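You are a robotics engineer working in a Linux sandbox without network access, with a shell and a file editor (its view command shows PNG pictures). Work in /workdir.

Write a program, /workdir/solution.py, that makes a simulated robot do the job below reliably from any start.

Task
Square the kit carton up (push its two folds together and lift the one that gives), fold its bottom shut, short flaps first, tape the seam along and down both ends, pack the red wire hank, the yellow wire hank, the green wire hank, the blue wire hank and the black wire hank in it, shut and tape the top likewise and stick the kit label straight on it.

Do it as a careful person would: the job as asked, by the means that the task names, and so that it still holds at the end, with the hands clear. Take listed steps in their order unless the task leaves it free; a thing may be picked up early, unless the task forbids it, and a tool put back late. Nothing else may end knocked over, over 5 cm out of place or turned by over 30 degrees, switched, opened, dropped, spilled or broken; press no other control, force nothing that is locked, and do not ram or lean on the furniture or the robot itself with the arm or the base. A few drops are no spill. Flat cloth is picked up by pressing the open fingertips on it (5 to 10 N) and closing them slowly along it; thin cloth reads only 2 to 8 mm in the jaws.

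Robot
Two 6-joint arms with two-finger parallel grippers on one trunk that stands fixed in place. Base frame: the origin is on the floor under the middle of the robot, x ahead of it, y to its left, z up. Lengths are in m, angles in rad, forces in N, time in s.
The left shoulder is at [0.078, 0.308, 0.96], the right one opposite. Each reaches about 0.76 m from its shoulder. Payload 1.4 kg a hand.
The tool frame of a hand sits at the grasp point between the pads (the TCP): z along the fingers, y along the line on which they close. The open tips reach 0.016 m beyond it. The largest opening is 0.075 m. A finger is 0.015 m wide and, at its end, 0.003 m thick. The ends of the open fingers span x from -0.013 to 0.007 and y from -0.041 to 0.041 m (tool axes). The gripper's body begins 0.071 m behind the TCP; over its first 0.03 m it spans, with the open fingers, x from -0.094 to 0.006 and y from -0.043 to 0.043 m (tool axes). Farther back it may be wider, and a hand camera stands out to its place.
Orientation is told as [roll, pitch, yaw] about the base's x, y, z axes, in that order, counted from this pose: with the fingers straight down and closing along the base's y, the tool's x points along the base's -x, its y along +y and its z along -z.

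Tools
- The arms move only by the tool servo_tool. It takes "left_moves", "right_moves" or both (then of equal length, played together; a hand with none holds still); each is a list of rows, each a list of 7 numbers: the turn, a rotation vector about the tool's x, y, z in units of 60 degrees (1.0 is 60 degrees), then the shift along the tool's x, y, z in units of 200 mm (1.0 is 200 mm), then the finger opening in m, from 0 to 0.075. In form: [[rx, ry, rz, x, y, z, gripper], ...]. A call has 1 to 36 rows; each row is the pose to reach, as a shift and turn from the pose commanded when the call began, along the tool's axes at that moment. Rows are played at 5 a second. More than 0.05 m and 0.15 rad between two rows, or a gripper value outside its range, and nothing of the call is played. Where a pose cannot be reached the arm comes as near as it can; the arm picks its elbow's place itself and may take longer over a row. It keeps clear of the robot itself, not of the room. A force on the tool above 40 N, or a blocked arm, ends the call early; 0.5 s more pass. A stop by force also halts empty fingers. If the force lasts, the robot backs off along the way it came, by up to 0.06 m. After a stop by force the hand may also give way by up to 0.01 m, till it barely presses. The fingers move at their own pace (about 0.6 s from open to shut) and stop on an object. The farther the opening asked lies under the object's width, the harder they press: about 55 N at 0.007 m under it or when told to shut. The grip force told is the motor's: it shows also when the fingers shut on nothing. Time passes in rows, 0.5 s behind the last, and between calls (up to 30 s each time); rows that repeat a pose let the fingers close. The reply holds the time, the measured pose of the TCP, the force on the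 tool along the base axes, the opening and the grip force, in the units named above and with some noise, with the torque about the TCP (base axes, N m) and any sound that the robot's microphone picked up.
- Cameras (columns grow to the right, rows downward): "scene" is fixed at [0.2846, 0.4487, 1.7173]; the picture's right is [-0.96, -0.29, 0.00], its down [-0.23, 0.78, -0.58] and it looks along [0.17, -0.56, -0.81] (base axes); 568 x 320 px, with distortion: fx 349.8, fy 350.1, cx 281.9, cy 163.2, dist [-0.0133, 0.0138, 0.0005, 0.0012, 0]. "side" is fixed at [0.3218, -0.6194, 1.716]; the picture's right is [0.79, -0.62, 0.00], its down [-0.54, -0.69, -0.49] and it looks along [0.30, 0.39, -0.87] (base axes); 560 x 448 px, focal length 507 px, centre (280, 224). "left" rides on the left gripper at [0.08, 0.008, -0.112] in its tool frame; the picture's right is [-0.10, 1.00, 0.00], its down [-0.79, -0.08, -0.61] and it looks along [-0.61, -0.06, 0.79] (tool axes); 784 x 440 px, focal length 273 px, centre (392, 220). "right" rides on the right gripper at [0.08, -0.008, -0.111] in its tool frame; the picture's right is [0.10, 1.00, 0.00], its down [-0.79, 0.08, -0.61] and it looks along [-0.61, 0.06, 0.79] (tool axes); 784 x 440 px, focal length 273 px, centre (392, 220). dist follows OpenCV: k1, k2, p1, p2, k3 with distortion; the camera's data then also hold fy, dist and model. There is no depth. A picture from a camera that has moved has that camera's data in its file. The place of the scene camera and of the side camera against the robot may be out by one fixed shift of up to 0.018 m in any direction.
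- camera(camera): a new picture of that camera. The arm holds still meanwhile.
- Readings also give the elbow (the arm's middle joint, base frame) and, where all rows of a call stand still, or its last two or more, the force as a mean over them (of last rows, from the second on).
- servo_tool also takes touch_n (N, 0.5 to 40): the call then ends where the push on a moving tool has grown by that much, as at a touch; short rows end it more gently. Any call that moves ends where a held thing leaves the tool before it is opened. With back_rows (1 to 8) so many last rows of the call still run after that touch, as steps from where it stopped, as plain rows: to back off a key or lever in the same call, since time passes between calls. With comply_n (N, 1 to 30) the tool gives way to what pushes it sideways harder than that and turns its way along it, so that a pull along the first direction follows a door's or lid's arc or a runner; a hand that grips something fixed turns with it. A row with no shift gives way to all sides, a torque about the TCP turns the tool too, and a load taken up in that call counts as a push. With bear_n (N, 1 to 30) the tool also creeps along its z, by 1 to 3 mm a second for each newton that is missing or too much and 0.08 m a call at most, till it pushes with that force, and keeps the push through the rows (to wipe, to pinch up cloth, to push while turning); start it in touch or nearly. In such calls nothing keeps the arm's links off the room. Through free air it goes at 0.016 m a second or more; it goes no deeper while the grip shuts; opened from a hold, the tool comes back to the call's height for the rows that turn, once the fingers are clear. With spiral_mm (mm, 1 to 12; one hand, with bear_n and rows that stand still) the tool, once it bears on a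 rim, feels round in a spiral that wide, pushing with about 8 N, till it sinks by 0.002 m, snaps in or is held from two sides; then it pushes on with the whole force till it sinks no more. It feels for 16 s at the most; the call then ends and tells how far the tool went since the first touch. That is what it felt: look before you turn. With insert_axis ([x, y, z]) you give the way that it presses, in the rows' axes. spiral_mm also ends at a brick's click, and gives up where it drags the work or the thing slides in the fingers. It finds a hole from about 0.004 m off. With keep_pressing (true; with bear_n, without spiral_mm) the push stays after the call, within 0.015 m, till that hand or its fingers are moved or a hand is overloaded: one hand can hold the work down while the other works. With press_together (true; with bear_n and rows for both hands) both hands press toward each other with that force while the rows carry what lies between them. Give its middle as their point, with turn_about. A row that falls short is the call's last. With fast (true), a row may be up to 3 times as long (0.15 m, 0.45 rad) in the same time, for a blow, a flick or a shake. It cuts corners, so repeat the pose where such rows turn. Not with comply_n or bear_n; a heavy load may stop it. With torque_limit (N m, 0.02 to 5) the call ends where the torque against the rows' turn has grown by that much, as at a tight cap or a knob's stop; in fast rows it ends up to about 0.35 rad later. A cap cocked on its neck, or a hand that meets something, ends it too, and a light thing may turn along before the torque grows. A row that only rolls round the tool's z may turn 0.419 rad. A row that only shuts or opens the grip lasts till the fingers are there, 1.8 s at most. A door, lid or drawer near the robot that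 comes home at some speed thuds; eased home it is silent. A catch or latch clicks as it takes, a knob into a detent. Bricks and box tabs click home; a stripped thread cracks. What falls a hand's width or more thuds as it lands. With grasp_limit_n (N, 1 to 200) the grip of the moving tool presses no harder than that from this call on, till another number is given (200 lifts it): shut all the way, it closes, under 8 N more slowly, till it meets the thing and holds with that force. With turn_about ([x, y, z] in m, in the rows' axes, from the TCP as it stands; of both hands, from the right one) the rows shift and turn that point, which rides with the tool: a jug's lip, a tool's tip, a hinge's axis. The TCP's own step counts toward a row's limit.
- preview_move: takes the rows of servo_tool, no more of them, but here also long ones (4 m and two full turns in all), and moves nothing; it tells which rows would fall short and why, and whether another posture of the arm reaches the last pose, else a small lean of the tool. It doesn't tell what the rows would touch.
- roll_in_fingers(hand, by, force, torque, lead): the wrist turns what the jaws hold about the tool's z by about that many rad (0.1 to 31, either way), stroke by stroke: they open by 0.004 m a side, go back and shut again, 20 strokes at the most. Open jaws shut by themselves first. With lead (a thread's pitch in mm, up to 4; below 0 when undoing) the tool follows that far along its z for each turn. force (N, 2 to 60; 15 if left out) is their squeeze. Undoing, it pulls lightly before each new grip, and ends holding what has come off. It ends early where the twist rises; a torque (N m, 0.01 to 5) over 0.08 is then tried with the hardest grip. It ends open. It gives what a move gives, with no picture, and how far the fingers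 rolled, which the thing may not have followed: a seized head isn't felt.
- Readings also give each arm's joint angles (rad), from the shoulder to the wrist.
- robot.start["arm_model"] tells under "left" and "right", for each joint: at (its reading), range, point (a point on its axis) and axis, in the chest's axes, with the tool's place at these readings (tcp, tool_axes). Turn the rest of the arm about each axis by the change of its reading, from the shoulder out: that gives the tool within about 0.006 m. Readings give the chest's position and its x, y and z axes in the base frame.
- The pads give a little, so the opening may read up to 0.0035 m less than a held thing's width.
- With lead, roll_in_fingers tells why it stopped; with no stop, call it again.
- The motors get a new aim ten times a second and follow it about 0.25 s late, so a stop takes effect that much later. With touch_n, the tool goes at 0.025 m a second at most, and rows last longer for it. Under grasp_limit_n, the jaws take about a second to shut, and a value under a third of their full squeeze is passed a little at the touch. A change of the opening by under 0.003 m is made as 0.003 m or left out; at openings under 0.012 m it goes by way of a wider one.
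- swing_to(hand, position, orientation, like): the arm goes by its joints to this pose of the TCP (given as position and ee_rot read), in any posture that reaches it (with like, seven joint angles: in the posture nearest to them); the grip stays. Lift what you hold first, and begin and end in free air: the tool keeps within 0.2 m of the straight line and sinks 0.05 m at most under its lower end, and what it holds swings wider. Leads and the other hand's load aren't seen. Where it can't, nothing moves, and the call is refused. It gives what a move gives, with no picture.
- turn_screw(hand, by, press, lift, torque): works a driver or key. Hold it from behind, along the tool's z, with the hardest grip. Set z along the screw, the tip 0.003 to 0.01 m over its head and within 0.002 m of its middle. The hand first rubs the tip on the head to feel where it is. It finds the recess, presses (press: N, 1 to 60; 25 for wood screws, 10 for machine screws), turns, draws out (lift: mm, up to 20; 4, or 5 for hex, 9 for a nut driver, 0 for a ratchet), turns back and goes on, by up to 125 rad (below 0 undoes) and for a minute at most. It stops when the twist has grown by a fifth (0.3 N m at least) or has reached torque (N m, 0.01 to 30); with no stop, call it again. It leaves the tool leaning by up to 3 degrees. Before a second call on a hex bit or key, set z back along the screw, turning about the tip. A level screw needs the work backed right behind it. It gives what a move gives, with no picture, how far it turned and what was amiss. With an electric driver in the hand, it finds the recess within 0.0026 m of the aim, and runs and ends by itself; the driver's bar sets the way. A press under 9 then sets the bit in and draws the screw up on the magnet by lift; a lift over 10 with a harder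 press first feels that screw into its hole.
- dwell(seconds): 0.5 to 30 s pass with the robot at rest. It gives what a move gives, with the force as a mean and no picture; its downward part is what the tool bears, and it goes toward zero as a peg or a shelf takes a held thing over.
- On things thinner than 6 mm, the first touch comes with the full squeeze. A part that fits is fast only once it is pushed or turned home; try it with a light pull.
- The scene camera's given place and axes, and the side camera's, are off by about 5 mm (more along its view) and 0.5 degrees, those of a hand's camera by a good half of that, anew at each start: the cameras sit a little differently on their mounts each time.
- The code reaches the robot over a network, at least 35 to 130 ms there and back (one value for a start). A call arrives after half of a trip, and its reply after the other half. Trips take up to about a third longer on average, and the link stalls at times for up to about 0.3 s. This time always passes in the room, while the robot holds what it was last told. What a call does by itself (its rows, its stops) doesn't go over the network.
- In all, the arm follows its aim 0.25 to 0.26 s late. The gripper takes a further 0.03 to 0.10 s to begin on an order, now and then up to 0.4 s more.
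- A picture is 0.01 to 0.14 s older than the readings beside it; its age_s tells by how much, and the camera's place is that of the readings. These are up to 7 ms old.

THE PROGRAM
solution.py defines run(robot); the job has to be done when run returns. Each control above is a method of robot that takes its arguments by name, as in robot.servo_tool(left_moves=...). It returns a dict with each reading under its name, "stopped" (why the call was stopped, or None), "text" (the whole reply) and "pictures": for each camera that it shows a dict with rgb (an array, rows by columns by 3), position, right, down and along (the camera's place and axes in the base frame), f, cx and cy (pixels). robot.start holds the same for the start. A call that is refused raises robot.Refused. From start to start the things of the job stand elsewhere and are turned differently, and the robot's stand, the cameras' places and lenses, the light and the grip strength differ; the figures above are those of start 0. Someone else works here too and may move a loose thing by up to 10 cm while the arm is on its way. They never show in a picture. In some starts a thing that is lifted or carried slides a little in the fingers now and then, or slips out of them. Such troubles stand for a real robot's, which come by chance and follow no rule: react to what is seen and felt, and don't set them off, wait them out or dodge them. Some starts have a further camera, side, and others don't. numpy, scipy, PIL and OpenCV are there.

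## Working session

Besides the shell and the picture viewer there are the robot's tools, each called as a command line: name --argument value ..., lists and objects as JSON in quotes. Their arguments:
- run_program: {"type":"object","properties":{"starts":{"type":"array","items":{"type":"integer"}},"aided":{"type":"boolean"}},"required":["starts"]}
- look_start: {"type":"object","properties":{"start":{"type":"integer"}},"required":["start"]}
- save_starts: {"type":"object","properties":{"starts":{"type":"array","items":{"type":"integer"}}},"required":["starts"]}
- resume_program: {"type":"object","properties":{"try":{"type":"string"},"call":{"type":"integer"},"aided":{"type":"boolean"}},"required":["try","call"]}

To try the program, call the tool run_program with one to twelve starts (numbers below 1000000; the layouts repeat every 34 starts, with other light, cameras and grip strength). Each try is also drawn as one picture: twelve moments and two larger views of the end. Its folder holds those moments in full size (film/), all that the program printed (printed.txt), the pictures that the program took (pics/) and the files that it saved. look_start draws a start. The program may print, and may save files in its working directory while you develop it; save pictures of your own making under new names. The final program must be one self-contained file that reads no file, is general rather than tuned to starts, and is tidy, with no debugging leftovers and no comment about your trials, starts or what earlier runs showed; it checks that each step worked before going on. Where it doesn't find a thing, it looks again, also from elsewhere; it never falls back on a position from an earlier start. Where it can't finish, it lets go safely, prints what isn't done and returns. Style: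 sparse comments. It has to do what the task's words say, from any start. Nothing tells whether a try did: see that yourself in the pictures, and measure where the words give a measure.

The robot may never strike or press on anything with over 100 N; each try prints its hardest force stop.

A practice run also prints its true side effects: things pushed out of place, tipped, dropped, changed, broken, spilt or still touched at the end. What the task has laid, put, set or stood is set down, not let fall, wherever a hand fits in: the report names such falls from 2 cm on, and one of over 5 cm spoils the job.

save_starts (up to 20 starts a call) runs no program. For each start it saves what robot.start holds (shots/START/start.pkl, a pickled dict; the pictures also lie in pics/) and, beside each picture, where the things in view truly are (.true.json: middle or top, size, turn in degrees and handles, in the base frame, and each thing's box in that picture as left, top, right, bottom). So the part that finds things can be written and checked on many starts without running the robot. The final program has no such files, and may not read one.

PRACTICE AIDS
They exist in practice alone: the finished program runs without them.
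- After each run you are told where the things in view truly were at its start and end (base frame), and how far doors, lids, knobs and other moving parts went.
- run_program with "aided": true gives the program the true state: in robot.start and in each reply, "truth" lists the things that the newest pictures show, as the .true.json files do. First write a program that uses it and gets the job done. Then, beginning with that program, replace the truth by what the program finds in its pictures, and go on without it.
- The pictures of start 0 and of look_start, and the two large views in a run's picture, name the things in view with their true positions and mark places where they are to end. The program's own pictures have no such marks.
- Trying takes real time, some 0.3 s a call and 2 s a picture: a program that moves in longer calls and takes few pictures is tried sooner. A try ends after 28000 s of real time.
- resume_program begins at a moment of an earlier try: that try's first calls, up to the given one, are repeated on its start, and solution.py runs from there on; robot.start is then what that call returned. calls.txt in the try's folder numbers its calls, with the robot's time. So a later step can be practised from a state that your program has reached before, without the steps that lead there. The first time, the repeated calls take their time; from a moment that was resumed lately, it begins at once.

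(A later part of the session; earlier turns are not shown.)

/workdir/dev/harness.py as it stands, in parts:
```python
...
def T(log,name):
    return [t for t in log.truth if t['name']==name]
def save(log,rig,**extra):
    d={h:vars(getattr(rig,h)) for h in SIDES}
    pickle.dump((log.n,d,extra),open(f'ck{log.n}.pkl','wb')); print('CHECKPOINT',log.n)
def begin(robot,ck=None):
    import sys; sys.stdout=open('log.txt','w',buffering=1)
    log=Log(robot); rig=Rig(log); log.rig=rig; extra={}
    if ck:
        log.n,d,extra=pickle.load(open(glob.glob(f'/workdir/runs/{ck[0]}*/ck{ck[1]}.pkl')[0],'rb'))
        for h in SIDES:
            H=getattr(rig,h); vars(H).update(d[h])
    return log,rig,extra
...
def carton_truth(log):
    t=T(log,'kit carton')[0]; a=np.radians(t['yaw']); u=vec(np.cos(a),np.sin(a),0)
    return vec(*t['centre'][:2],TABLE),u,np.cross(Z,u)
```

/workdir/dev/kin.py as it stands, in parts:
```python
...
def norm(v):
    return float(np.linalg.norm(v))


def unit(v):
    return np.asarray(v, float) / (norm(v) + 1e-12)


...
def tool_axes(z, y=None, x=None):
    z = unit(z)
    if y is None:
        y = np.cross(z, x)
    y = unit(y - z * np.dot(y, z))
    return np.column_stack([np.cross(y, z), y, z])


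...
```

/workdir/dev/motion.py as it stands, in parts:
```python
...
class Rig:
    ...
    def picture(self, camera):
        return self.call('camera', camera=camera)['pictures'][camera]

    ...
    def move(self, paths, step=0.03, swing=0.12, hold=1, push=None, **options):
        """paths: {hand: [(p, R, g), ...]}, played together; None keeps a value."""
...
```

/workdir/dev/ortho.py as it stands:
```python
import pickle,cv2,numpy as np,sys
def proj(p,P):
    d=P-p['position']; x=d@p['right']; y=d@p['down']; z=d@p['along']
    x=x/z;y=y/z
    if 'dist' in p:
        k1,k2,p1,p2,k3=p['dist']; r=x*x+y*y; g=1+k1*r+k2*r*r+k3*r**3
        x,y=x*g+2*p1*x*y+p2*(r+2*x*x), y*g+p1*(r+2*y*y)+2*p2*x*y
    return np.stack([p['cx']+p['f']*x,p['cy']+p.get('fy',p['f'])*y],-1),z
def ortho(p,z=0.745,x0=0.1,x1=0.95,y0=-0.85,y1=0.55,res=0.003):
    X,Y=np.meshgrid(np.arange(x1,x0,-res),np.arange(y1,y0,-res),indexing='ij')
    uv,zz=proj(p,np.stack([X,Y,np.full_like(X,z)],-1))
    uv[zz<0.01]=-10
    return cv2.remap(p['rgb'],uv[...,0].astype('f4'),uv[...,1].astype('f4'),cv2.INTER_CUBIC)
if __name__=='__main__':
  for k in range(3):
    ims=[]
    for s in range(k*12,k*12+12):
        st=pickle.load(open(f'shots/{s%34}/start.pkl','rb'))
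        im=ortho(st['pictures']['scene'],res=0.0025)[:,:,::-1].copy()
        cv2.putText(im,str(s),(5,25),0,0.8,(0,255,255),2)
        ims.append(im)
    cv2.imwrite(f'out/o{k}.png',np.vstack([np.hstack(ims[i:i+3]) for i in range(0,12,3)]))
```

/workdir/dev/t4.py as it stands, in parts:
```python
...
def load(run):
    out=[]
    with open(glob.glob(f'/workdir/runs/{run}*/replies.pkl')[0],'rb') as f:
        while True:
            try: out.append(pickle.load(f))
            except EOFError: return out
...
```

```bash
cd /workdir; cat runs/008*/log.txt; python3 dev/sheet.py 008 3 0.6 8-100
```

```text
#6 t8.3  R[0.524 -0.394 0.762][0.33 -0.38 0.12] F[-4. 2. -3.] o0.0 e[2 -1 5][0 -1 0]
      C[0.497, -0.132, 0.742] yaw-83.0 tilt0 LW=2 RW=2
#7 cam side (1.0s)
#8 t10.2  R[0.522 -0.383 0.758][0.3 -0.38 0.12] F[11. -7. -2.] o0.0 e[3 -9 2][-2 -1 -1]
      C[0.497, -0.132, 0.742] yaw-83.0 tilt0 LW=2
#9 t11.8  R[0.522 -0.368 0.758][0.27 -0.39 0.13] F[11. -7. -1.] o0.0 e[6 -15 2][-3 -1 -1]
      C[0.495, -0.125, 0.742] yaw-82.0 tilt0 LW=2
#10 t13.5  R[0.522 -0.356 0.759][0.25 -0.39 0.13] F[10. -9. -2.] o0.0 e[8 -23 2][-4 -2 -1]
      C[0.494, -0.115, 0.742] yaw-82.0 tilt0 LW=2
#11 t14.9  R[0.522 -0.354 0.759][0.2 -0.4 0.13] F[9. -10. -2.] o0.0 e[9 -36 2][-6 -3 -2]
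      C[0.494, -0.114, 0.742] yaw-82.0 tilt0 LW=2
#12 cam right (1.3s)
CHECKPOINT 12
#13 t16.5  R[0.527 -0.355 0.771][0.22 -0.4 0.13] F[-4. -1. -4.] o0.0 e[9 -26 1][-5 -2 -2]
      C[0.496, -0.114, 0.745] yaw-81.0 tilt2 LW=2 RW=2
#14 t17.7  R[0.526 -0.354 0.779][0.23 -0.39 0.13] F[1. -5. -5.] o0.0 e[8 -27 -6][-5 -2 -2]
      C[0.495, -0.114, 0.748] yaw-81.0 tilt3 LW=2 RW=2
#15 cam side (1.5s)
#16 t19.5  R[0.527 -0.351 0.809][0.22 -0.4 0.13] F[1. -8. -5.] o0.0 e[10 -32 -3][-6 -3 -2]
      C[0.496, -0.114, 0.756] yaw-81.0 tilt8 LW=2 RW=2
#17 t21.3  R[0.529 -0.343 0.838][0.18 -0.42 0.13] F[-0. -7. -4.] o0.0 e[14 -40 -2][-7 -4 -3]
      C[0.497, -0.112, 0.765] yaw-80.0 tilt13 LW=2 RW=2
#18 t23.3  R[0.537 -0.328 0.875][0.13 -0.46 0.14] F[1. -10. -2.] o0.0 e[25 -55 7][-10 -6 -4]
      C[0.5, -0.108, 0.776] yaw-79.0 tilt20 LW=2 RW=2
#19 cam side (1.4s)
#20 t25.5  R[0.539 -0.308 0.899][0.07 -0.49 0.13] F[11. -14. 5.] o0.0 e[32 -72 17][-12 -8 -6]
      C[0.506, -0.097, 0.783] yaw-79.0 tilt24 LW=2 RW=2
#21 t26.9  R[0.548 -0.296 0.908][0.04 -0.53 0.12] F[11. -16. 7.] o0.0 e[43 -80 23][-14 -11 -7]
      C[0.513, -0.09, 0.785] yaw-79.0 tilt26 LW=2 RW=2
#22 t28.5  R[0.552 -0.286 0.911][0.01 -0.56 0.12] F[13. -17. 7.] o0.0 e[50 -90 29][-15 -13 -8]
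      C[0.518, -0.083, 0.786] yaw-78.0 tilt27 LW=2 RW=2
#23 cam side (1.4s)
CHECKPOINT 23
#24 t31.0  R[0.526 -0.307 0.887][0.21 -0.42 0.12] F[-9. -3. 0.] o0.0 e[14 -32 4][-6 -4 -3]
      C[0.51, -0.086, 0.78] yaw-84.0 tilt23 LW=2 RW=2
#25 t34.6 dwell L[0.5 0.004 0.76 ][-0.49 -0.46 0.2 ] F[-5. 11. 14.] o0.0 R[0.526 -0.307 0.887][0.21 -0.42 0.12] F[-9. -3. 1.] o0.0
#26 t45.3 dwell L[0.5 0.004 0.76 ][-0.49 -0.46 0.2 ] F[-5. 11. 14.] o0.0 R[0.526 -0.307 0.887][0.22 -0.42 0.12] F[-8. -3. 1.] o0.0
#27 cam side (1.3s)
#28 cam right (0.9s)
/workdir/runs/008_start20 6
```

View /workdir/out/a.png

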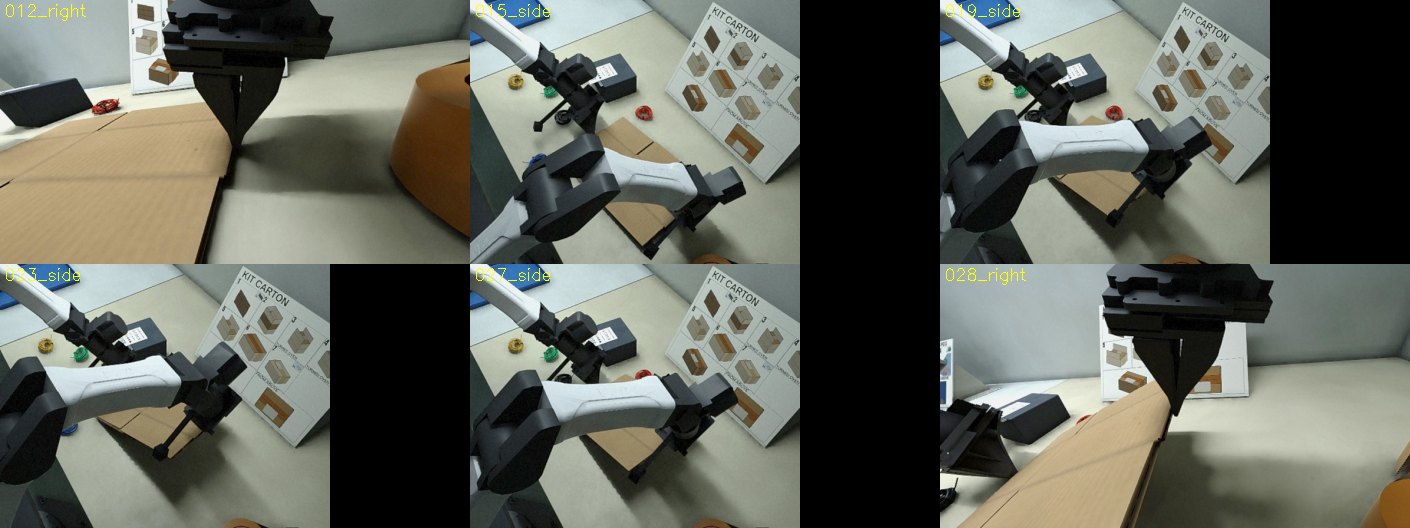

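```bash
cd /workdir; cat > solution.py <<'E'
import sys; sys.path.insert(0,'/workdir/dev')
from harness import *
TIP=vec(-0.003,0,0.016)
def run(robot):
    log,rig,_=begin(robot,('008',12)); R=rig.right; L=rig.left
    c=vec(0.497,-0.132,0.74); a=np.radians(-83); u=vec(np.cos(a),np.sin(a),0); v=np.cross(Z,u)
    p0=R.pos.copy(); l0=L.pos.copy()
    for f in (12,16,20,24,28,32):
        rig.move({R:[(p0+0.004*Z,None,None)],L:[(l0,None,None)]},push={R:-f*u,L:f*u*0.85-5*Z},hold=3)
        if T(log,'kit carton left wall')[0]['now']>6: break
    rig.picture('side');rig.picture('right')
    save(log,rig)
    log.dwell(seconds=3)
E
```

```text
(no output)
```

resume_program --try "runs/008_start20" --call 12 --aided true

```text
start 20: the program ran to its end; ended at 29 s after 9 calls; force stops 0; side effects: kit carton is still touched; kit carton right is still touched; kit carton left is still touched; picture: runs/009_start20/film.png
truly, at the start (base frame, m): kit carton middle [0.497, -0.132, 0.742], turned -83.0 degrees; wire hank middle [0.654, -0.028, 0.753], turned -131.0 degrees; kit carton inside top [0.458, -0.137, 0.813], turned -83.0 degrees; wire hank middle [0.385, 0.316, 0.753], turned -86.0 degrees; wire hank middle [0.45, 0.219, 0.753], turned 1.0 degrees; wire hank middle [0.305, -0.012, 0.753], turned -104.0 degrees; wire hank middle [0.444, 0.095, 0.753], turned 32.0 degrees; kit label middle [0.598, 0.134, 0.815], turned -96.0 degrees; kit carton left bottom flap middle [0.416, -0.112, 0.748], turned to 0.0 degrees (shut 90.0, open 0.0); kit carton front bottom flap middle [0.416, -0.142, 0.742], turned to 0.0 degrees (shut 90.0, open 0.0); kit carton back bottom flap middle [0.434, -0.281, 0.751], turned to 0.0 degrees (shut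 90.0, open 0.0); kit carton left wall middle [0.493, -0.102, 0.748], turned to 2.0 degrees (shut 90.0, open 0.0); kit carton right bottom flap middle [0.442, -0.31, 0.744], turned to -0.0 degrees (shut 90.0, open 0.0); kit carton back wall middle [0.515, -0.27, 0.751], turned to 178.0 degrees (shut 90.0, open 0.0); kit carton right wall middle [0.518, -0.3, 0.744], turned to 2.0 degrees (shut 90.0, open 0.0); kit carton left top flap middle [0.57, -0.092, 0.748], turned to 0.0 degrees (shut 90.0, open 0.0)
truly, at the end (base frame, m): kit carton middle [0.495, -0.112, 0.743], turned -83.0 degrees; wire hank middle [0.654, -0.028, 0.753], turned -131.0 degrees; kit carton inside top [0.456, -0.117, 0.815], turned -83.0 degrees; wire hank middle [0.385, 0.316, 0.753], turned -86.0 degrees; wire hank middle [0.45, 0.219, 0.753], turned 1.0 degrees; wire hank middle [0.305, -0.012, 0.753], turned -104.0 degrees; wire hank middle [0.444, 0.095, 0.753], turned 32.0 degrees; kit label middle [0.598, 0.134, 0.815], turned -96.0 degrees; kit carton right wall middle [0.516, -0.281, 0.745], turned to 2.0 degrees (shut 90.0, open 0.0); kit carton left wall middle [0.491, -0.082, 0.749], turned to 2.0 degrees (shut 90.0, open 0.0); kit carton right bottom flap middle [0.439, -0.29, 0.745], turned to -0.0 degrees (shut 90.0, open 0.0); kit carton back wall middle [0.512, -0.25, 0.751], turned to 178.0 degrees (shut 90.0, open 0.0); kit carton left bottom flap middle [0.414, -0.091, 0.749], turned to 0.0 degrees (shut 90.0, open 0.0); kit carton left top flap middle [0.568, -0.072, 0.749], turned to 0.0 degrees (shut 90.0, open 0.0); kit carton back bottom flap middle [0.431, -0.261, 0.751], turned to 0.0 degrees (shut 90.0, open 0.0); kit carton front bottom flap middle [0.414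, -0.122, 0.743], turned to 0.0 degrees (shut 90.0, open 0.0)
truly, parts that move: kit carton left bottom flap turns from 90 (shut) to 0 (open) degrees: 0 at the start, 0 to 0 on the way, 0 at the end; kit carton front bottom flap turns from 90 (shut) to 0 (open) degrees: 0 at the start, 0 to 0 on the way, 0 at the end; kit carton back bottom flap turns from 90 (shut) to 0 (open) degrees: 0 at the start, 0 to 0 on the way, 0 at the end; kit carton left wall turns from 90 (shut) to 0 (open) degrees: 2 at the start, 2 to 2 on the way, 2 at the end; kit carton right bottom flap turns from 90 (shut) to 0 (open) degrees: -0 at the start, -0 to -0 on the way, -0 at the end; kit carton back wall turns from 90 (shut) to 0 (open) degrees: 178 at the start, 178 to 178 on the way, 178 at the end; kit carton right wall turns from 90 (shut) to 0 (open) degrees: 2 at the start, 2 to 2 on the way, 2 at the end; kit carton left top flap turns from 90 (shut) to 0 (open) degrees: 0 at the start, 0 to 0 on the way, 0 at the end
```

```bash
cd /workdir; cat runs/009*/log.txt; head -14 runs/008*/calls.txt; python3 dev/sheet.py 009 3 0.7
```

```text
#13 t17.1  L[0.474 -0.019 0.764][-0.52 -0.39 0.12] F[-3. 12. 2.] o0.0 e[-1 -3 4][-2 0 -1] R[0.524 -0.353 0.763][0.32 -0.38 0.13] F[-9. -6. 2.] o0.0 e[2 2 1][0 -1 0]
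      C[0.495, -0.114, 0.744] yaw-81.0 tilt1 LW=2 RW=2
#14 t18.5  L[0.474 -0.02 0.764][-0.52 -0.39 0.12] F[-4. 15. 2.] o0.0 e[-1 -4 4][-2 0 -1] R[0.524 -0.351 0.764][0.32 -0.38 0.13] F[-8. -10. 2.] o0.0 e[2 3 1][0 -1 0]
#15 t19.9  L[0.474 -0.021 0.765][-0.52 -0.39 0.12] F[-5. 19. 2.] o0.0 e[0 -5 5][-1 0 0] R[0.522 -0.349 0.764][0.33 -0.37 0.13] F[-7. -14. 2.] o0.0 e[1 5 1][0 0 1]
      C[0.495, -0.113, 0.744] yaw-82.0 tilt1 LW=2 RW=2
#16 t21.9  L[0.476 -0.015 0.762][-0.5 -0.4 0.13] F[-5. 22. 2.] o0.0 e[1 1 3][0 0 0] R[0.524 -0.356 0.765][0.32 -0.38 0.13] F[-6. -17. 2.] o0.0 e[2 -1 2][0 -1 0] STOP stopped in row 4 (right hand): the arm was blocked; the commanded pose is now the measured one {'stops so far': 1, 'stopped in row 4 (right hand)': 'the arm was blocked; the commanded pose is now the measured one'}
#17 t24.1  L[0.477 -0.021 0.765][-0.51 -0.41 0.14] F[1. 21. 10.] o0.0 e[2 -5 5][-1 -1 0] R[0.518 -0.344 0.759][0.34 -0.37 0.13] F[12. -30. -4.] o0.0 e[-4 11 -4][1 1 1] {'stops so far': 1}
      C[0.495, -0.111, 0.743] yaw-83.0 tilt0 LW=2 RW=2
#18 t25.4  L[0.477 -0.014 0.763][-0.49 -0.4 0.14] F[-0. 25. 10.] o0.0 e[3 2 3][0 0 0] R[0.519 -0.354 0.758][0.31 -0.37 0.13] F[12. -33. -4.] o0.0 e[-3 0 -5][0 0 0] STOP stopped in row 4 (right hand): the arm was blocked; the commanded pose is now the measured one {'stops so far': 2, 'stopped in row 4 (right hand)': 'the arm was blocked; the commanded pose is now the measured one'}
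      C[0.495, -0.112, 0.743] yaw-83.0 tilt0 LW=2 RW=2
#19 cam side (1.0s)
#20 cam right (1.0s)
CHECKPOINT 20
#21 t29.3 dwell L[0.478 -0.013 0.763][-0.49 -0.4 0.14] F[0. 2. 1.] o0.0 R[0.519 -0.356 0.758][0.31 -0.38 0.13] F[-0. -3. -0.] o0.0 {'stops so far': 2}
1 3.7 s servo_tool
2 4.7 s servo_tool
3 4.8 s camera
4 5.0 s camera
5 6.6 s servo_tool
6 8.3 s servo_tool
7 8.4 s camera
8 10.2 s servo_tool
9 11.8 s servo_tool
10 13.5 s servo_tool
11 14.9 s servo_tool
12 15.0 s camera
13 16.5 s servo_tool
14 17.7 s servo_tool
/workdir/runs/009_start20 3
```

View /workdir/out/a.png

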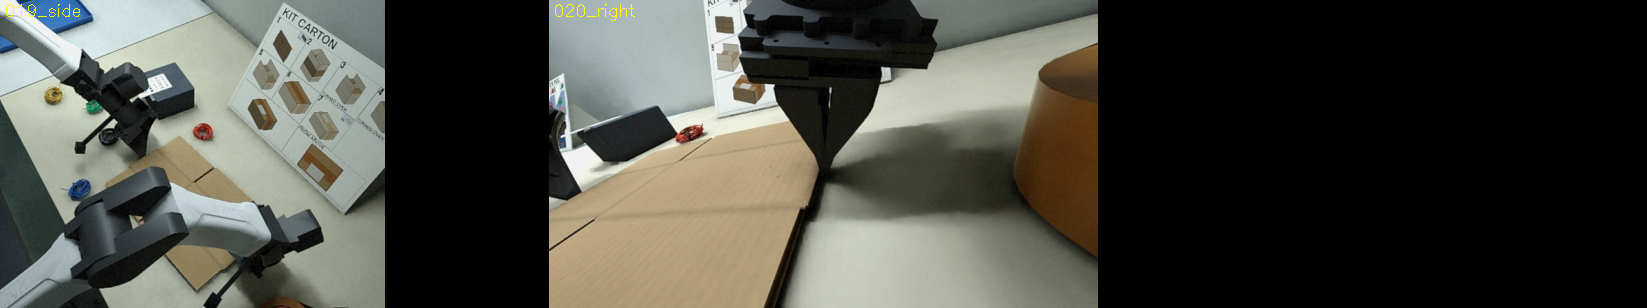

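```bash
cd /workdir; cat > dev/t6.py <<'E'
import json,glob,numpy as np,collections
np.set_printoptions(precision=1,suppress=True)
A=collections.defaultdict(list)
for s in range(34):
    T={}
    for f in glob.glob(f'shots/{s}/pics/*.true.json'):
        for t in json.load(open(f))['things']: T[t['name']]=t
    if 'kit carton' not in T: continue
    c=np.array(T['kit carton']['centre']); c[2]=.74
    d=np.array(T['kit carton back wall']['pivot'])-c if 'kit carton back wall' in T else None
    if d is None: continue
    u=d*[1,1,0]/np.hypot(*d[:2]); F=np.array([u,np.cross([0,0,1],u),[0,0,1]])
    for n,t in T.items():
        if 'carton' in n:
            for k in('centre','pivot','top'):
                if k in t: A[n,k].append(F@(np.array(t[k])-c)*1000)
for k in sorted(A): print(k,len(A[k]),np.mean(A[k],0))
E
python3 dev/t6.py; python3 - <<'E'
import sys; sys.path.insert(0,'/workdir/dev')
from t4 import *
for t in load('008')[17][3]['truth']:
    if 'wall' in t['name'] or t['name']=='kit carton': print(t)
for t in load('005')[-1][3].get('truth',[]):
    if 'gun' in t['name']: print(t)
E
```

```text
('kit carton', 'centre') 33 [0. 0. 2.]
('kit carton back bottom flap', 'centre') 31 [139.9 -81.4  11. ]
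('kit carton back bottom flap', 'pivot') 31 [139.9 -45.7  11. ]
('kit carton back top flap', 'centre') 13 [139.9  81.3  11. ]
('kit carton back top flap', 'pivot') 13 [139.9  45.6  11. ]
('kit carton back wall', 'centre') 33 [139.9  -0.1  11. ]
('kit carton back wall', 'pivot') 33 [239.9  -0.    9. ]
('kit carton front bottom flap', 'centre') 33 [ -0.  -81.3   2. ]
('kit carton front bottom flap', 'pivot') 33 [ -0.  -45.7   2. ]
('kit carton front top flap', 'centre') 25 [-0.1 81.3  2. ]
('kit carton front top flap', 'pivot') 25 [ 0.  45.5  2. ]
('kit carton inside', 'top') 33 [ -0.  -39.7  73. ]
('kit carton left bottom flap', 'centre') 33 [-30.  -77.6   8. ]
('kit carton left bottom flap', 'pivot') 33 [-30.1 -42.    8. ]
('kit carton left top flap', 'centre') 29 [-30.2  77.4   8. ]
('kit carton left top flap', 'pivot') 29 [-30.1  41.5   8. ]
('kit carton left wall', 'centre') 33 [-30.1  -0.    8. ]
('kit carton left wall', 'pivot') 33 [40.  -0.1  9. ]
('kit carton right bottom flap', 'centre') 11 [170.  -77.4   4. ]
('kit carton right bottom flap', 'pivot') 11 [170.1 -41.8   4. ]
('kit carton right wall', 'centre') 6 [170.1  -0.3   4. ]
('kit carton right wall', 'pivot') 6 [100.   -0.1   3. ]
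{'name': 'kit carton', 'centre': [0.518, -0.083, 0.786], 'size': [0.2, 0.091, 0.004], 'yaw': -78.0, 'tilt': 27, 'foot_top_z': [0.74, 0.833]}
{'name': 'kit carton left wall', 'centre': [0.512, -0.054, 0.778], 'moves': 'turns', 'axis': [-0.98, -0.2, 0.0], 'pivot': [0.525, -0.115, 0.811], 'now': 2.0, 'shut_open': [90.0, 0.0]}
{'name': 'kit carton right wall', 'centre': [0.549, -0.231, 0.865], 'moves': 'turns', 'axis': [-0.98, -0.2, 0.0], 'pivot': [0.536, -0.17, 0.833], 'now': 2.0, 'shut_open': [90.0, 0.0]}
{'name': 'kit carton back wall', 'centre': [0.543, -0.201, 0.857], 'moves': 'turns', 'axis': [-0.98, -0.2, 0.0], 'pivot': [0.561, -0.29, 0.9], 'now': 178.0, 'shut_open': [90.0, 0.0]}
```

```bash
cd /workdir; cat > solution.py <<'E'
import sys; sys.path.insert(0,'/workdir/dev')
from harness import *
TIP=vec(-0.003,0,0.016)
def run(robot):
    log,rig,_=begin(robot); R=rig.right; L=rig.left
    c,u,v=carton_truth(log)
    def ori(d,tilt,fw=20):
        t=np.radians(tilt); return tool_axes(unit(-Z*np.cos(t)+d*np.sin(t)+v*np.tan(np.radians(fw))),y=-u)
    RL,RR=ori(u,-10,35),ori(-u,-10)
    pl=c-0.116*u-RL@TIP; pr=c+0.256*u-RR@TIP
    rig.move({L:[(pl+0.12*Z,RL,0),(pl+0.02*Z,RL,0)],R:[(pr+0.12*Z,RR,0),(pr+0.02*Z,RR,0)]})
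    rig.move({L:[(pl-0.01*Z,None,None)],R:[(pr-0.01*Z,None,None)]},step=0.01)
    save(log,rig)
    l0,r0=L.pos.copy(),R.pos.copy()
    rig.move({L:[(l0+0.012*u,None,None)],R:[(r0-0.012*u,None,None)]},step=0.005)
    rig.move({L:[(l0+0.02*u,None,None)],R:[(r0-0.02*u,None,None)]},push={R:-4*u,L:4*u},step=0.005)
    rig.picture('right');rig.picture('left')
    save(log,rig)
    l0,r0=L.pos.copy(),R.pos.copy()
    for f in (8,12,16,20,23,26):
        rig.move({R:[(r0,None,None)],L:[(l0,None,None)]},push={R:-f*u,L:f*u},hold=2)
        if T(log,'kit carton left wall')[0]['now']>6: break
    rig.picture('side');rig.picture('right')
    save(log,rig)
E
```

```text
(no output)
```

run_program --starts '[20]' --aided true

```text
start 20: the program crashed; ended at 16 s after 12 calls; force stops 0; side effects: kit carton right is still touched; kit carton back is still touched; picture: runs/010_start20/film.png
truly, at the start (base frame, m): kit carton middle [0.497, -0.132, 0.742], turned -83.0 degrees; wire hank middle [0.654, -0.028, 0.753], turned -131.0 degrees; kit carton inside top [0.458, -0.137, 0.813], turned -83.0 degrees; wire hank middle [0.385, 0.316, 0.753], turned -86.0 degrees; wire hank middle [0.45, 0.219, 0.753], turned 1.0 degrees; wire hank middle [0.305, -0.012, 0.753], turned -104.0 degrees; wire hank middle [0.444, 0.095, 0.753], turned 32.0 degrees; kit label middle [0.598, 0.134, 0.815], turned -96.0 degrees; kit carton left bottom flap middle [0.416, -0.112, 0.748], turned to 0.0 degrees (shut 90.0, open 0.0); kit carton front bottom flap middle [0.416, -0.142, 0.742], turned to 0.0 degrees (shut 90.0, open 0.0); kit carton back bottom flap middle [0.434, -0.281, 0.751], turned to 0.0 degrees (shut 90.0, open 0.0); kit carton left wall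 middle [0.493, -0.102, 0.748], turned to 2.0 degrees (shut 90.0, open 0.0); kit carton right bottom flap middle [0.442, -0.31, 0.744], turned to -0.0 degrees (shut 90.0, open 0.0); kit carton back wall middle [0.515, -0.27, 0.751], turned to 178.0 degrees (shut 90.0, open 0.0); kit carton right wall middle [0.518, -0.3, 0.744], turned to 2.0 degrees (shut 90.0, open 0.0); kit carton left top flap middle [0.57, -0.092, 0.748], turned to 0.0 degrees (shut 90.0, open 0.0)
truly, at the end (base frame, m): kit carton middle [0.493, -0.025, 0.742], turned -89.0 degrees; wire hank middle [0.654, -0.028, 0.753], turned -131.0 degrees; kit carton inside top [0.453, -0.026, 0.814], turned -89.0 degrees; wire hank middle [0.385, 0.316, 0.753], turned -86.0 degrees; wire hank middle [0.45, 0.219, 0.753], turned 1.0 degrees; wire hank middle [0.305, -0.012, 0.753], turned -104.0 degrees; wire hank middle [0.443, 0.099, 0.753], turned 34.0 degrees; kit label middle [0.598, 0.134, 0.815], turned -96.0 degrees; kit carton right wall middle [0.495, -0.195, 0.744], turned to 2.0 degrees (shut 90.0, open 0.0); kit carton right bottom flap middle [0.417, -0.196, 0.744], turned to -0.0 degrees (shut 90.0, open 0.0); kit carton back wall middle [0.494, -0.165, 0.75], turned to 178.0 degrees (shut 90.0, open 0.0); kit carton back bottom flap middle [0.413, -0.166, 0.75], turned to 0.0 degrees (shut 90.0, open 0.0); kit carton back top flap middle [0.576, -0.164, 0.75], turned to 0.0 degrees (shut 90.0, open 0.0); kit carton front bottom flap middle [0.411, -0.026, 0.742], turned to 0.0 degrees (shut 90.0, open 0.0); kit carton front top flap middle [0.574, -0.024, 0.742], turned to -0.0 degrees (shut 90.0, open 0.0); red tape gun middle [0.459, -0.526, 0.769], turned 7.0 degrees
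truly, parts that move: kit carton left bottom flap turns from 90 (shut) to 0 (open) degrees: 0 at the start, 0 to 0 on the way, 0 at the end; kit carton front bottom flap turns from 90 (shut) to 0 (open) degrees: 0 at the start, 0 to 0 on the way, 0 at the end; kit carton back bottom flap turns from 90 (shut) to 0 (open) degrees: 0 at the start, 0 to 0 on the way, 0 at the end; kit carton left wall turns from 90 (shut) to 0 (open) degrees: 2 at the start, 2 to 2 on the way, 2 at the end; kit carton right bottom flap turns from 90 (shut) to 0 (open) degrees: -0 at the start, -0 to -0 on the way, -0 at the end; kit carton back wall turns from 90 (shut) to 0 (open) degrees: 178 at the start, 178 to 178 on the way, 178 at the end; kit carton right wall turns from 90 (shut) to 0 (open) degrees: 2 at the start, 2 to 2 on the way, 2 at the end; kit carton left top flap turns from 90 (shut) to 0 (open) degrees: 0 at the start, 0 to 0 on the way, 0 at the end
Traceback (most recent call last):
  File "solution.py", line 22, in run
    if T(log,'kit carton left wall')[0]['now']>6: break
       ~~~~~~~~~~~~~~~~~~~~~~~~~~~~~^^^
IndexError: list index out of range
```

```bash
cd /workdir; cat runs/010*/log.txt; python3 dev/sheet.py 010 2 0.8
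```

```text
#1 t3.7  L[0.469 -0.021 0.773][0.15 -0.61 0.12] F[1. -1. 4.] o0.0 e[-2 0 2][0 0 0] R[0.519 -0.387 0.775][-0.16 -0.35 0.12] F[0. -1. 3.] o0.0 e[-1 -2 2][0 0 0]
      C[0.497, -0.132, 0.742] yaw-83.0 tilt0 LW=2 RW=2
#2 t5.1  L[0.472 -0.022 0.759][0.15 -0.63 0.12] F[-2. 1. 10.] o0.0 e[0 -1 18][0 -1 0] R[0.52 -0.387 0.757][-0.16 -0.36 0.12] F[-2. 0. 10.] o0.0 e[1 -3 14][0 0 0]
CHECKPOINT 2
#3 t7.0  L[0.476 -0.033 0.765][0.14 -0.64 0.13] F[-9. 12. 2.] o0.0 e[3 0 6][0 -1 0] R[0.519 -0.382 0.76 ][-0.19 -0.35 0.12] F[10. -3. -3.] o0.0 e[0 -7 3][-1 0 0]
#4 t8.2  L[0.477 -0.064 0.773][0.05 -0.65 0.16] F[-9. 12. 4.] o0.0 e[3 -22 14][-4 -2 -1] R[0.519 -0.363 0.76 ][-0.17 -0.36 0.13] F[10. -4. -3.] o0.0 e[1 4 2][0 0 0]
      C[0.496, -0.123, 0.742] yaw-83.0 tilt0 LW=2 RW=2
#5 cam right (1.2s)
#6 cam left (1.0s)
CHECKPOINT 6
#7 t10.1  L[0.486 -0.123 0.802][-0.13 -0.68 0.26] F[-10. 14. 1.] o0.0 e[9 -59 29][-12 -6 -2] R[0.517 -0.341 0.76 ][-0.11 -0.35 0.13] F[1. -4. -3.] o0.0 e[-1 22 0][3 0 1]
      C[0.495, -0.101, 0.742] yaw-83.0 tilt0 LW=2 RW=2
#8 t11.3  L[0.481 -0.143 0.807][-0.22 -0.66 0.29] F[-5. 8. 2.] o0.0 e[5 -80 34][-16 -6 -3] R[0.514 -0.318 0.759][-0.03 -0.34 0.13] F[1. -4. -3.] o0.0 e[-5 45 -1][7 1 3]
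      C[0.495, -0.078, 0.742] yaw-84.0 tilt0 LW=2 RW=2
#9 t12.6  L[0.479 -0.174 0.821][-0.35 -0.66 0.34] F[-8. 11. 1.] o0.0 e[2 -110 48][-22 -7 -4] R[0.507 -0.292 0.759][0.06 -0.33 0.13] F[1. -3. -2.] o0.0 e[-12 71 -1][12 3 5]
      C[0.496, -0.051, 0.742] yaw-86.0 tilt0 LW=2 RW=2
#10 t13.8  L[0.477 -0.2 0.833][-0.48 -0.64 0.39] F[-5. 9. 0.] o0.0 e[0 -137 60][-27 -8 -6] R[0.5 -0.27 0.759][0.12 -0.31 0.14] F[4. -2. -2.] o0.0 e[-18 93 -1][15 4 7]
      C[0.495, -0.029, 0.742] yaw-88.0 tilt0 LW=2 RW=2
#11 t15.0  L[0.474 -0.221 0.846][-0.58 -0.63 0.42] F[-5. 7. -0.] o0.0 e[-3 -158 73][-32 -9 -8] R[0.495 -0.268 0.759][0.14 -0.29 0.14] F[2. -5. -1.] o0.0 e[-24 96 -1][16 6 6]
      C[0.494, -0.027, 0.742] yaw-89.0 tilt0 LW=2 RW=2
#12 t15.8  L[0.472 -0.237 0.855][-0.65 -0.62 0.44] F[4. -3. 0.] o0.0 e[-5 -173 82][-35 -10 -9] R[0.491 -0.266 0.759][0.15 -0.28 0.13] F[6. -8. -0.] o0.0 e[-27 98 -1][16 7 6] {'right hand out of reach, approached as far as the arm can': 'row 1 (row 1: the arm would meet the other arm; short by 0.004 m and 0.017 rad)'}
      C[0.493, -0.025, 0.742] yaw-89.0 tilt0 RW=2
/workdir/runs/010_start20 2
```

View /workdir/out/a.png

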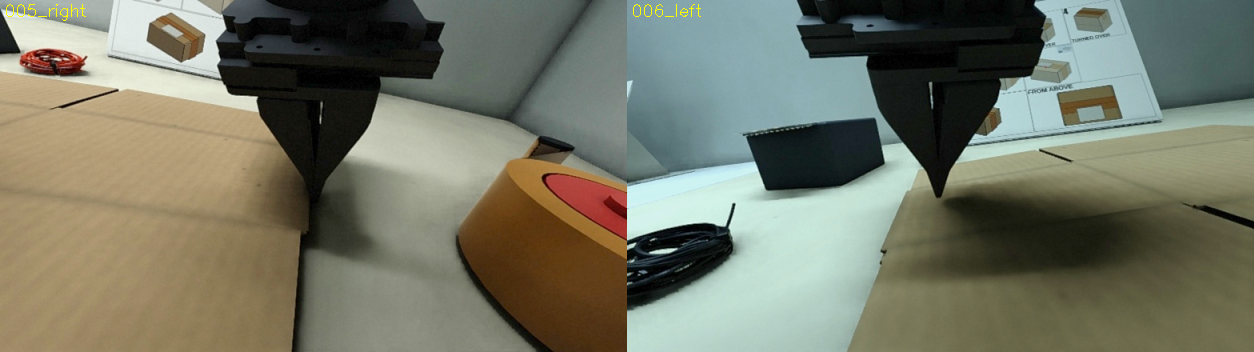

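```bash
cd /workdir; cat >> dev/harness.py <<'E'
def wall(log):
    for t in log.truth or []:
        if t['name'] in('kit carton left wall','kit carton right wall'): return t['now']
        if t['name']=='kit carton back wall': return 180-t['now']
    return -1
E
cat > solution.py <<'E'
import sys; sys.path.insert(0,'/workdir/dev')
from harness import *
TIP=vec(-0.003,0,0.016)
def run(robot):
    log,rig,_=begin(robot,('010',2)); R=rig.right; L=rig.left
    c=vec(0.497,-0.132,0.74); a=np.radians(-83); u=vec(np.cos(a),np.sin(a),0); v=np.cross(Z,u)
    l0,r0=L.pos.copy(),R.pos.copy()
    rig.move({R:[(r0-0.03*u,None,None)]},push={R:-3*u-1*Z},step=0.005)
    rig.move({R:[(r0-0.045*u,None,None)]},push={R:-3*u-1*Z},step=0.005)
    rig.picture('right');rig.picture('left')
    save(log,rig)
    l0,r0=L.pos.copy(),R.pos.copy()
    for f in (8,12,16,20,23,26):
        rig.move({R:[(r0,None,None)],L:[(l0,None,None)]},push={R:-f*u-1*Z,L:(f-3)*u-5*Z},hold=2)
        if wall(log)>6 or norm(R.pos-r0)>0.03: break
    rig.picture('side');rig.picture('right')
    save(log,rig)
E
```

```text
(no output)
```

resume_program --try "runs/010_start20" --call 2 --aided true

```text
start 20: the program ran to its end; ended at 19 s after 12 calls; force stops 0; side effects: kit carton back is still touched; kit carton left is still touched; picture: runs/011_start20/film.png
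truly, at the start (base frame, m): kit carton middle [0.497, -0.132, 0.742], turned -83.0 degrees; wire hank middle [0.654, -0.028, 0.753], turned -131.0 degrees; kit carton inside top [0.458, -0.137, 0.813], turned -83.0 degrees; wire hank middle [0.385, 0.316, 0.753], turned -86.0 degrees; wire hank middle [0.45, 0.219, 0.753], turned 1.0 degrees; wire hank middle [0.305, -0.012, 0.753], turned -104.0 degrees; wire hank middle [0.444, 0.095, 0.753], turned 32.0 degrees; kit label middle [0.598, 0.134, 0.815], turned -96.0 degrees; kit carton left bottom flap middle [0.416, -0.112, 0.748], turned to 0.0 degrees (shut 90.0, open 0.0); kit carton front bottom flap middle [0.416, -0.142, 0.742], turned to 0.0 degrees (shut 90.0, open 0.0); kit carton back bottom flap middle [0.434, -0.281, 0.751], turned to 0.0 degrees (shut 90.0, open 0.0); kit carton left wall middle [0.493, -0.102, 0.748], turned to 2.0 degrees (shut 90.0, open 0.0); kit carton right bottom flap middle [0.442, -0.31, 0.744], turned to -0.0 degrees (shut 90.0, open 0.0); kit carton back wall middle [0.515, -0.27, 0.751], turned to 178.0 degrees (shut 90.0, open 0.0); kit carton right wall middle [0.518, -0.3, 0.744], turned to 2.0 degrees (shut 90.0, open 0.0); kit carton left top flap middle [0.57, -0.092, 0.748], turned to 0.0 degrees (shut 90.0, open 0.0)
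truly, at the end (base frame, m): kit carton middle [0.494, -0.111, 0.742], turned -84.0 degrees; wire hank middle [0.654, -0.028, 0.753], turned -131.0 degrees; kit carton inside top [0.455, -0.115, 0.814], turned -84.0 degrees; wire hank middle [0.385, 0.316, 0.753], turned -86.0 degrees; wire hank middle [0.45, 0.219, 0.753], turned 1.0 degrees; wire hank middle [0.305, -0.012, 0.753], turned -104.0 degrees; wire hank middle [0.444, 0.095, 0.753], turned 32.0 degrees; kit label middle [0.598, 0.134, 0.815], turned -96.0 degrees; kit carton left wall middle [0.491, -0.081, 0.748], turned to 2.0 degrees (shut 90.0, open 0.0); kit carton left bottom flap middle [0.414, -0.089, 0.748], turned to 0.0 degrees (shut 90.0, open 0.0); kit carton right bottom flap middle [0.434, -0.288, 0.746], turned to -0.0 degrees (shut 90.0, open 0.0); kit carton back wall middle [0.508, -0.25, 0.752], turned to 178.0 degrees (shut 90.0, open 0.0); kit carton left top flap middle [0.568, -0.073, 0.748], turned to 0.0 degrees (shut 90.0, open 0.0); kit carton front bottom flap middle [0.413, -0.119, 0.742], turned to 0.0 degrees (shut 90.0, open 0.0); kit carton back bottom flap middle [0.427, -0.259, 0.752], turned to 0.0 degrees (shut 90.0, open 0.0); kit carton front top flap middle [0.575, -0.103, 0.742], turned to 0.1 degrees (shut 90.0, open 0.0)
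truly, parts that move: kit carton left bottom flap turns from 90 (shut) to 0 (open) degrees: 0 at the start, 0 to 0 on the way, 0 at the end; kit carton front bottom flap turns from 90 (shut) to 0 (open) degrees: 0 at the start, 0 to 0 on the way, 0 at the end; kit carton back bottom flap turns from 90 (shut) to 0 (open) degrees: 0 at the start, 0 to 0 on the way, 0 at the end; kit carton left wall turns from 90 (shut) to 0 (open) degrees: 2 at the start, 2 to 2 on the way, 2 at the end; kit carton right bottom flap turns from 90 (shut) to 0 (open) degrees: -0 at the start, -0 to -0 on the way, -0 at the end; kit carton back wall turns from 90 (shut) to 0 (open) degrees: 178 at the start, 178 to 178 on the way, 178 at the end; kit carton right wall turns from 90 (shut) to 0 (open) degrees: 2 at the start, 2 to 2 on the way, 2 at the end; kit carton left top flap turns from 90 (shut) to 0 (open) degrees: 0 at the start, 0 to 0 on the way, 0 at the end
```

```bash
cd /workdir; cat runs/011*/log.txt; python3 dev/sheet.py 011 2 0.8
```

```text
#3 t7.3  R[0.519 -0.36 0.759][-0.18 -0.36 0.13] F[11. -4. -3.] o0.0 e[3 -2 2][-1 0 0]
      C[0.496, -0.12, 0.742] yaw-83.0 tilt0 LW=2 RW=2
#4 t8.8  R[0.516 -0.351 0.759][-0.2 -0.35 0.12] F[12. -7. -3.] o0.0 e[1 -9 2][-2 0 -1]
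      C[0.496, -0.112, 0.742] yaw-84.0 tilt0 LW=2 RW=2
#5 cam right (1.2s)
#6 cam left (1.2s)
CHECKPOINT 6
#7 t10.6  L[0.47 -0.025 0.761][0.14 -0.64 0.12] F[-2. 7. 1.] o0.0 e[-2 -4 2][0 -1 0] R[0.516 -0.351 0.76 ][-0.17 -0.36 0.13] F[0. -6. -4.] o0.0 e[0 1 0][0 0 0]
#8 t11.8  L[0.47 -0.026 0.762][0.14 -0.63 0.12] F[-4. 11. 0.] o0.0 e[-2 -5 3][0 -1 0] R[0.514 -0.348 0.759][-0.16 -0.35 0.13] F[-0. -10. -4.] o0.0 e[-2 3 0][0 0 0]
      C[0.495, -0.112, 0.742] yaw-84.0 tilt0 LW=2 RW=2
#9 t13.5  L[0.47 -0.022 0.761][0.16 -0.63 0.11] F[-1. 11. 0.] o0.0 e[-2 -1 2][1 -1 0] R[0.513 -0.351 0.759][-0.16 -0.34 0.12] F[1. -13. -4.] o0.0 e[-3 0 0][0 1 0] STOP stopped in row 3 (left hand): the arm was blocked (hand on something outside); the commanded pose is now the measured one {'stops so far': 1, 'stopped in row 3 (left hand)': 'the arm was blocked (hand on something outside); the commanded pose is now the measured one'}
      C[0.494, -0.111, 0.742] yaw-84.0 tilt0 LW=2 RW=2
#10 t15.3  L[0.47 -0.028 0.761][0.14 -0.64 0.11] F[-6. 18. 7.] o0.0 e[-2 -7 3][-1 0 0] R[0.51 -0.343 0.759][-0.14 -0.32 0.13] F[-8. -19. 3.] o0.0 e[-6 8 0][1 1 1] {'stops so far': 1}
#11 t16.6  L[0.47 -0.029 0.762][0.13 -0.64 0.11] F[-8. 23. 8.] o0.0 e[-2 -8 3][-1 0 -1] R[0.51 -0.343 0.759][-0.14 -0.32 0.13] F[-5. -22. 2.] o0.0 e[-5 9 -1][1 1 1] {'stops so far': 1}
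#12 t18.3  L[0.469 -0.024 0.761][0.16 -0.63 0.1 ] F[-10. 26. 8.] o0.0 e[-2 -3 2][0 0 -1] R[0.511 -0.35 0.761][-0.16 -0.33 0.13] F[-7. -24. 2.] o0.0 e[-4 1 1][0 1 0] STOP stopped in row 3 (left hand): the arm was blocked (hand on something outside); the commanded pose is now the measured one {'stops so far': 2, 'stopped in row 3 (left hand)': 'the arm was blocked (hand on something outside); the commanded pose is now the measured one'}
#13 cam side (1.0s)
#14 cam right (0.9s)
CHECKPOINT 14
/workdir/runs/011_start20 4
```

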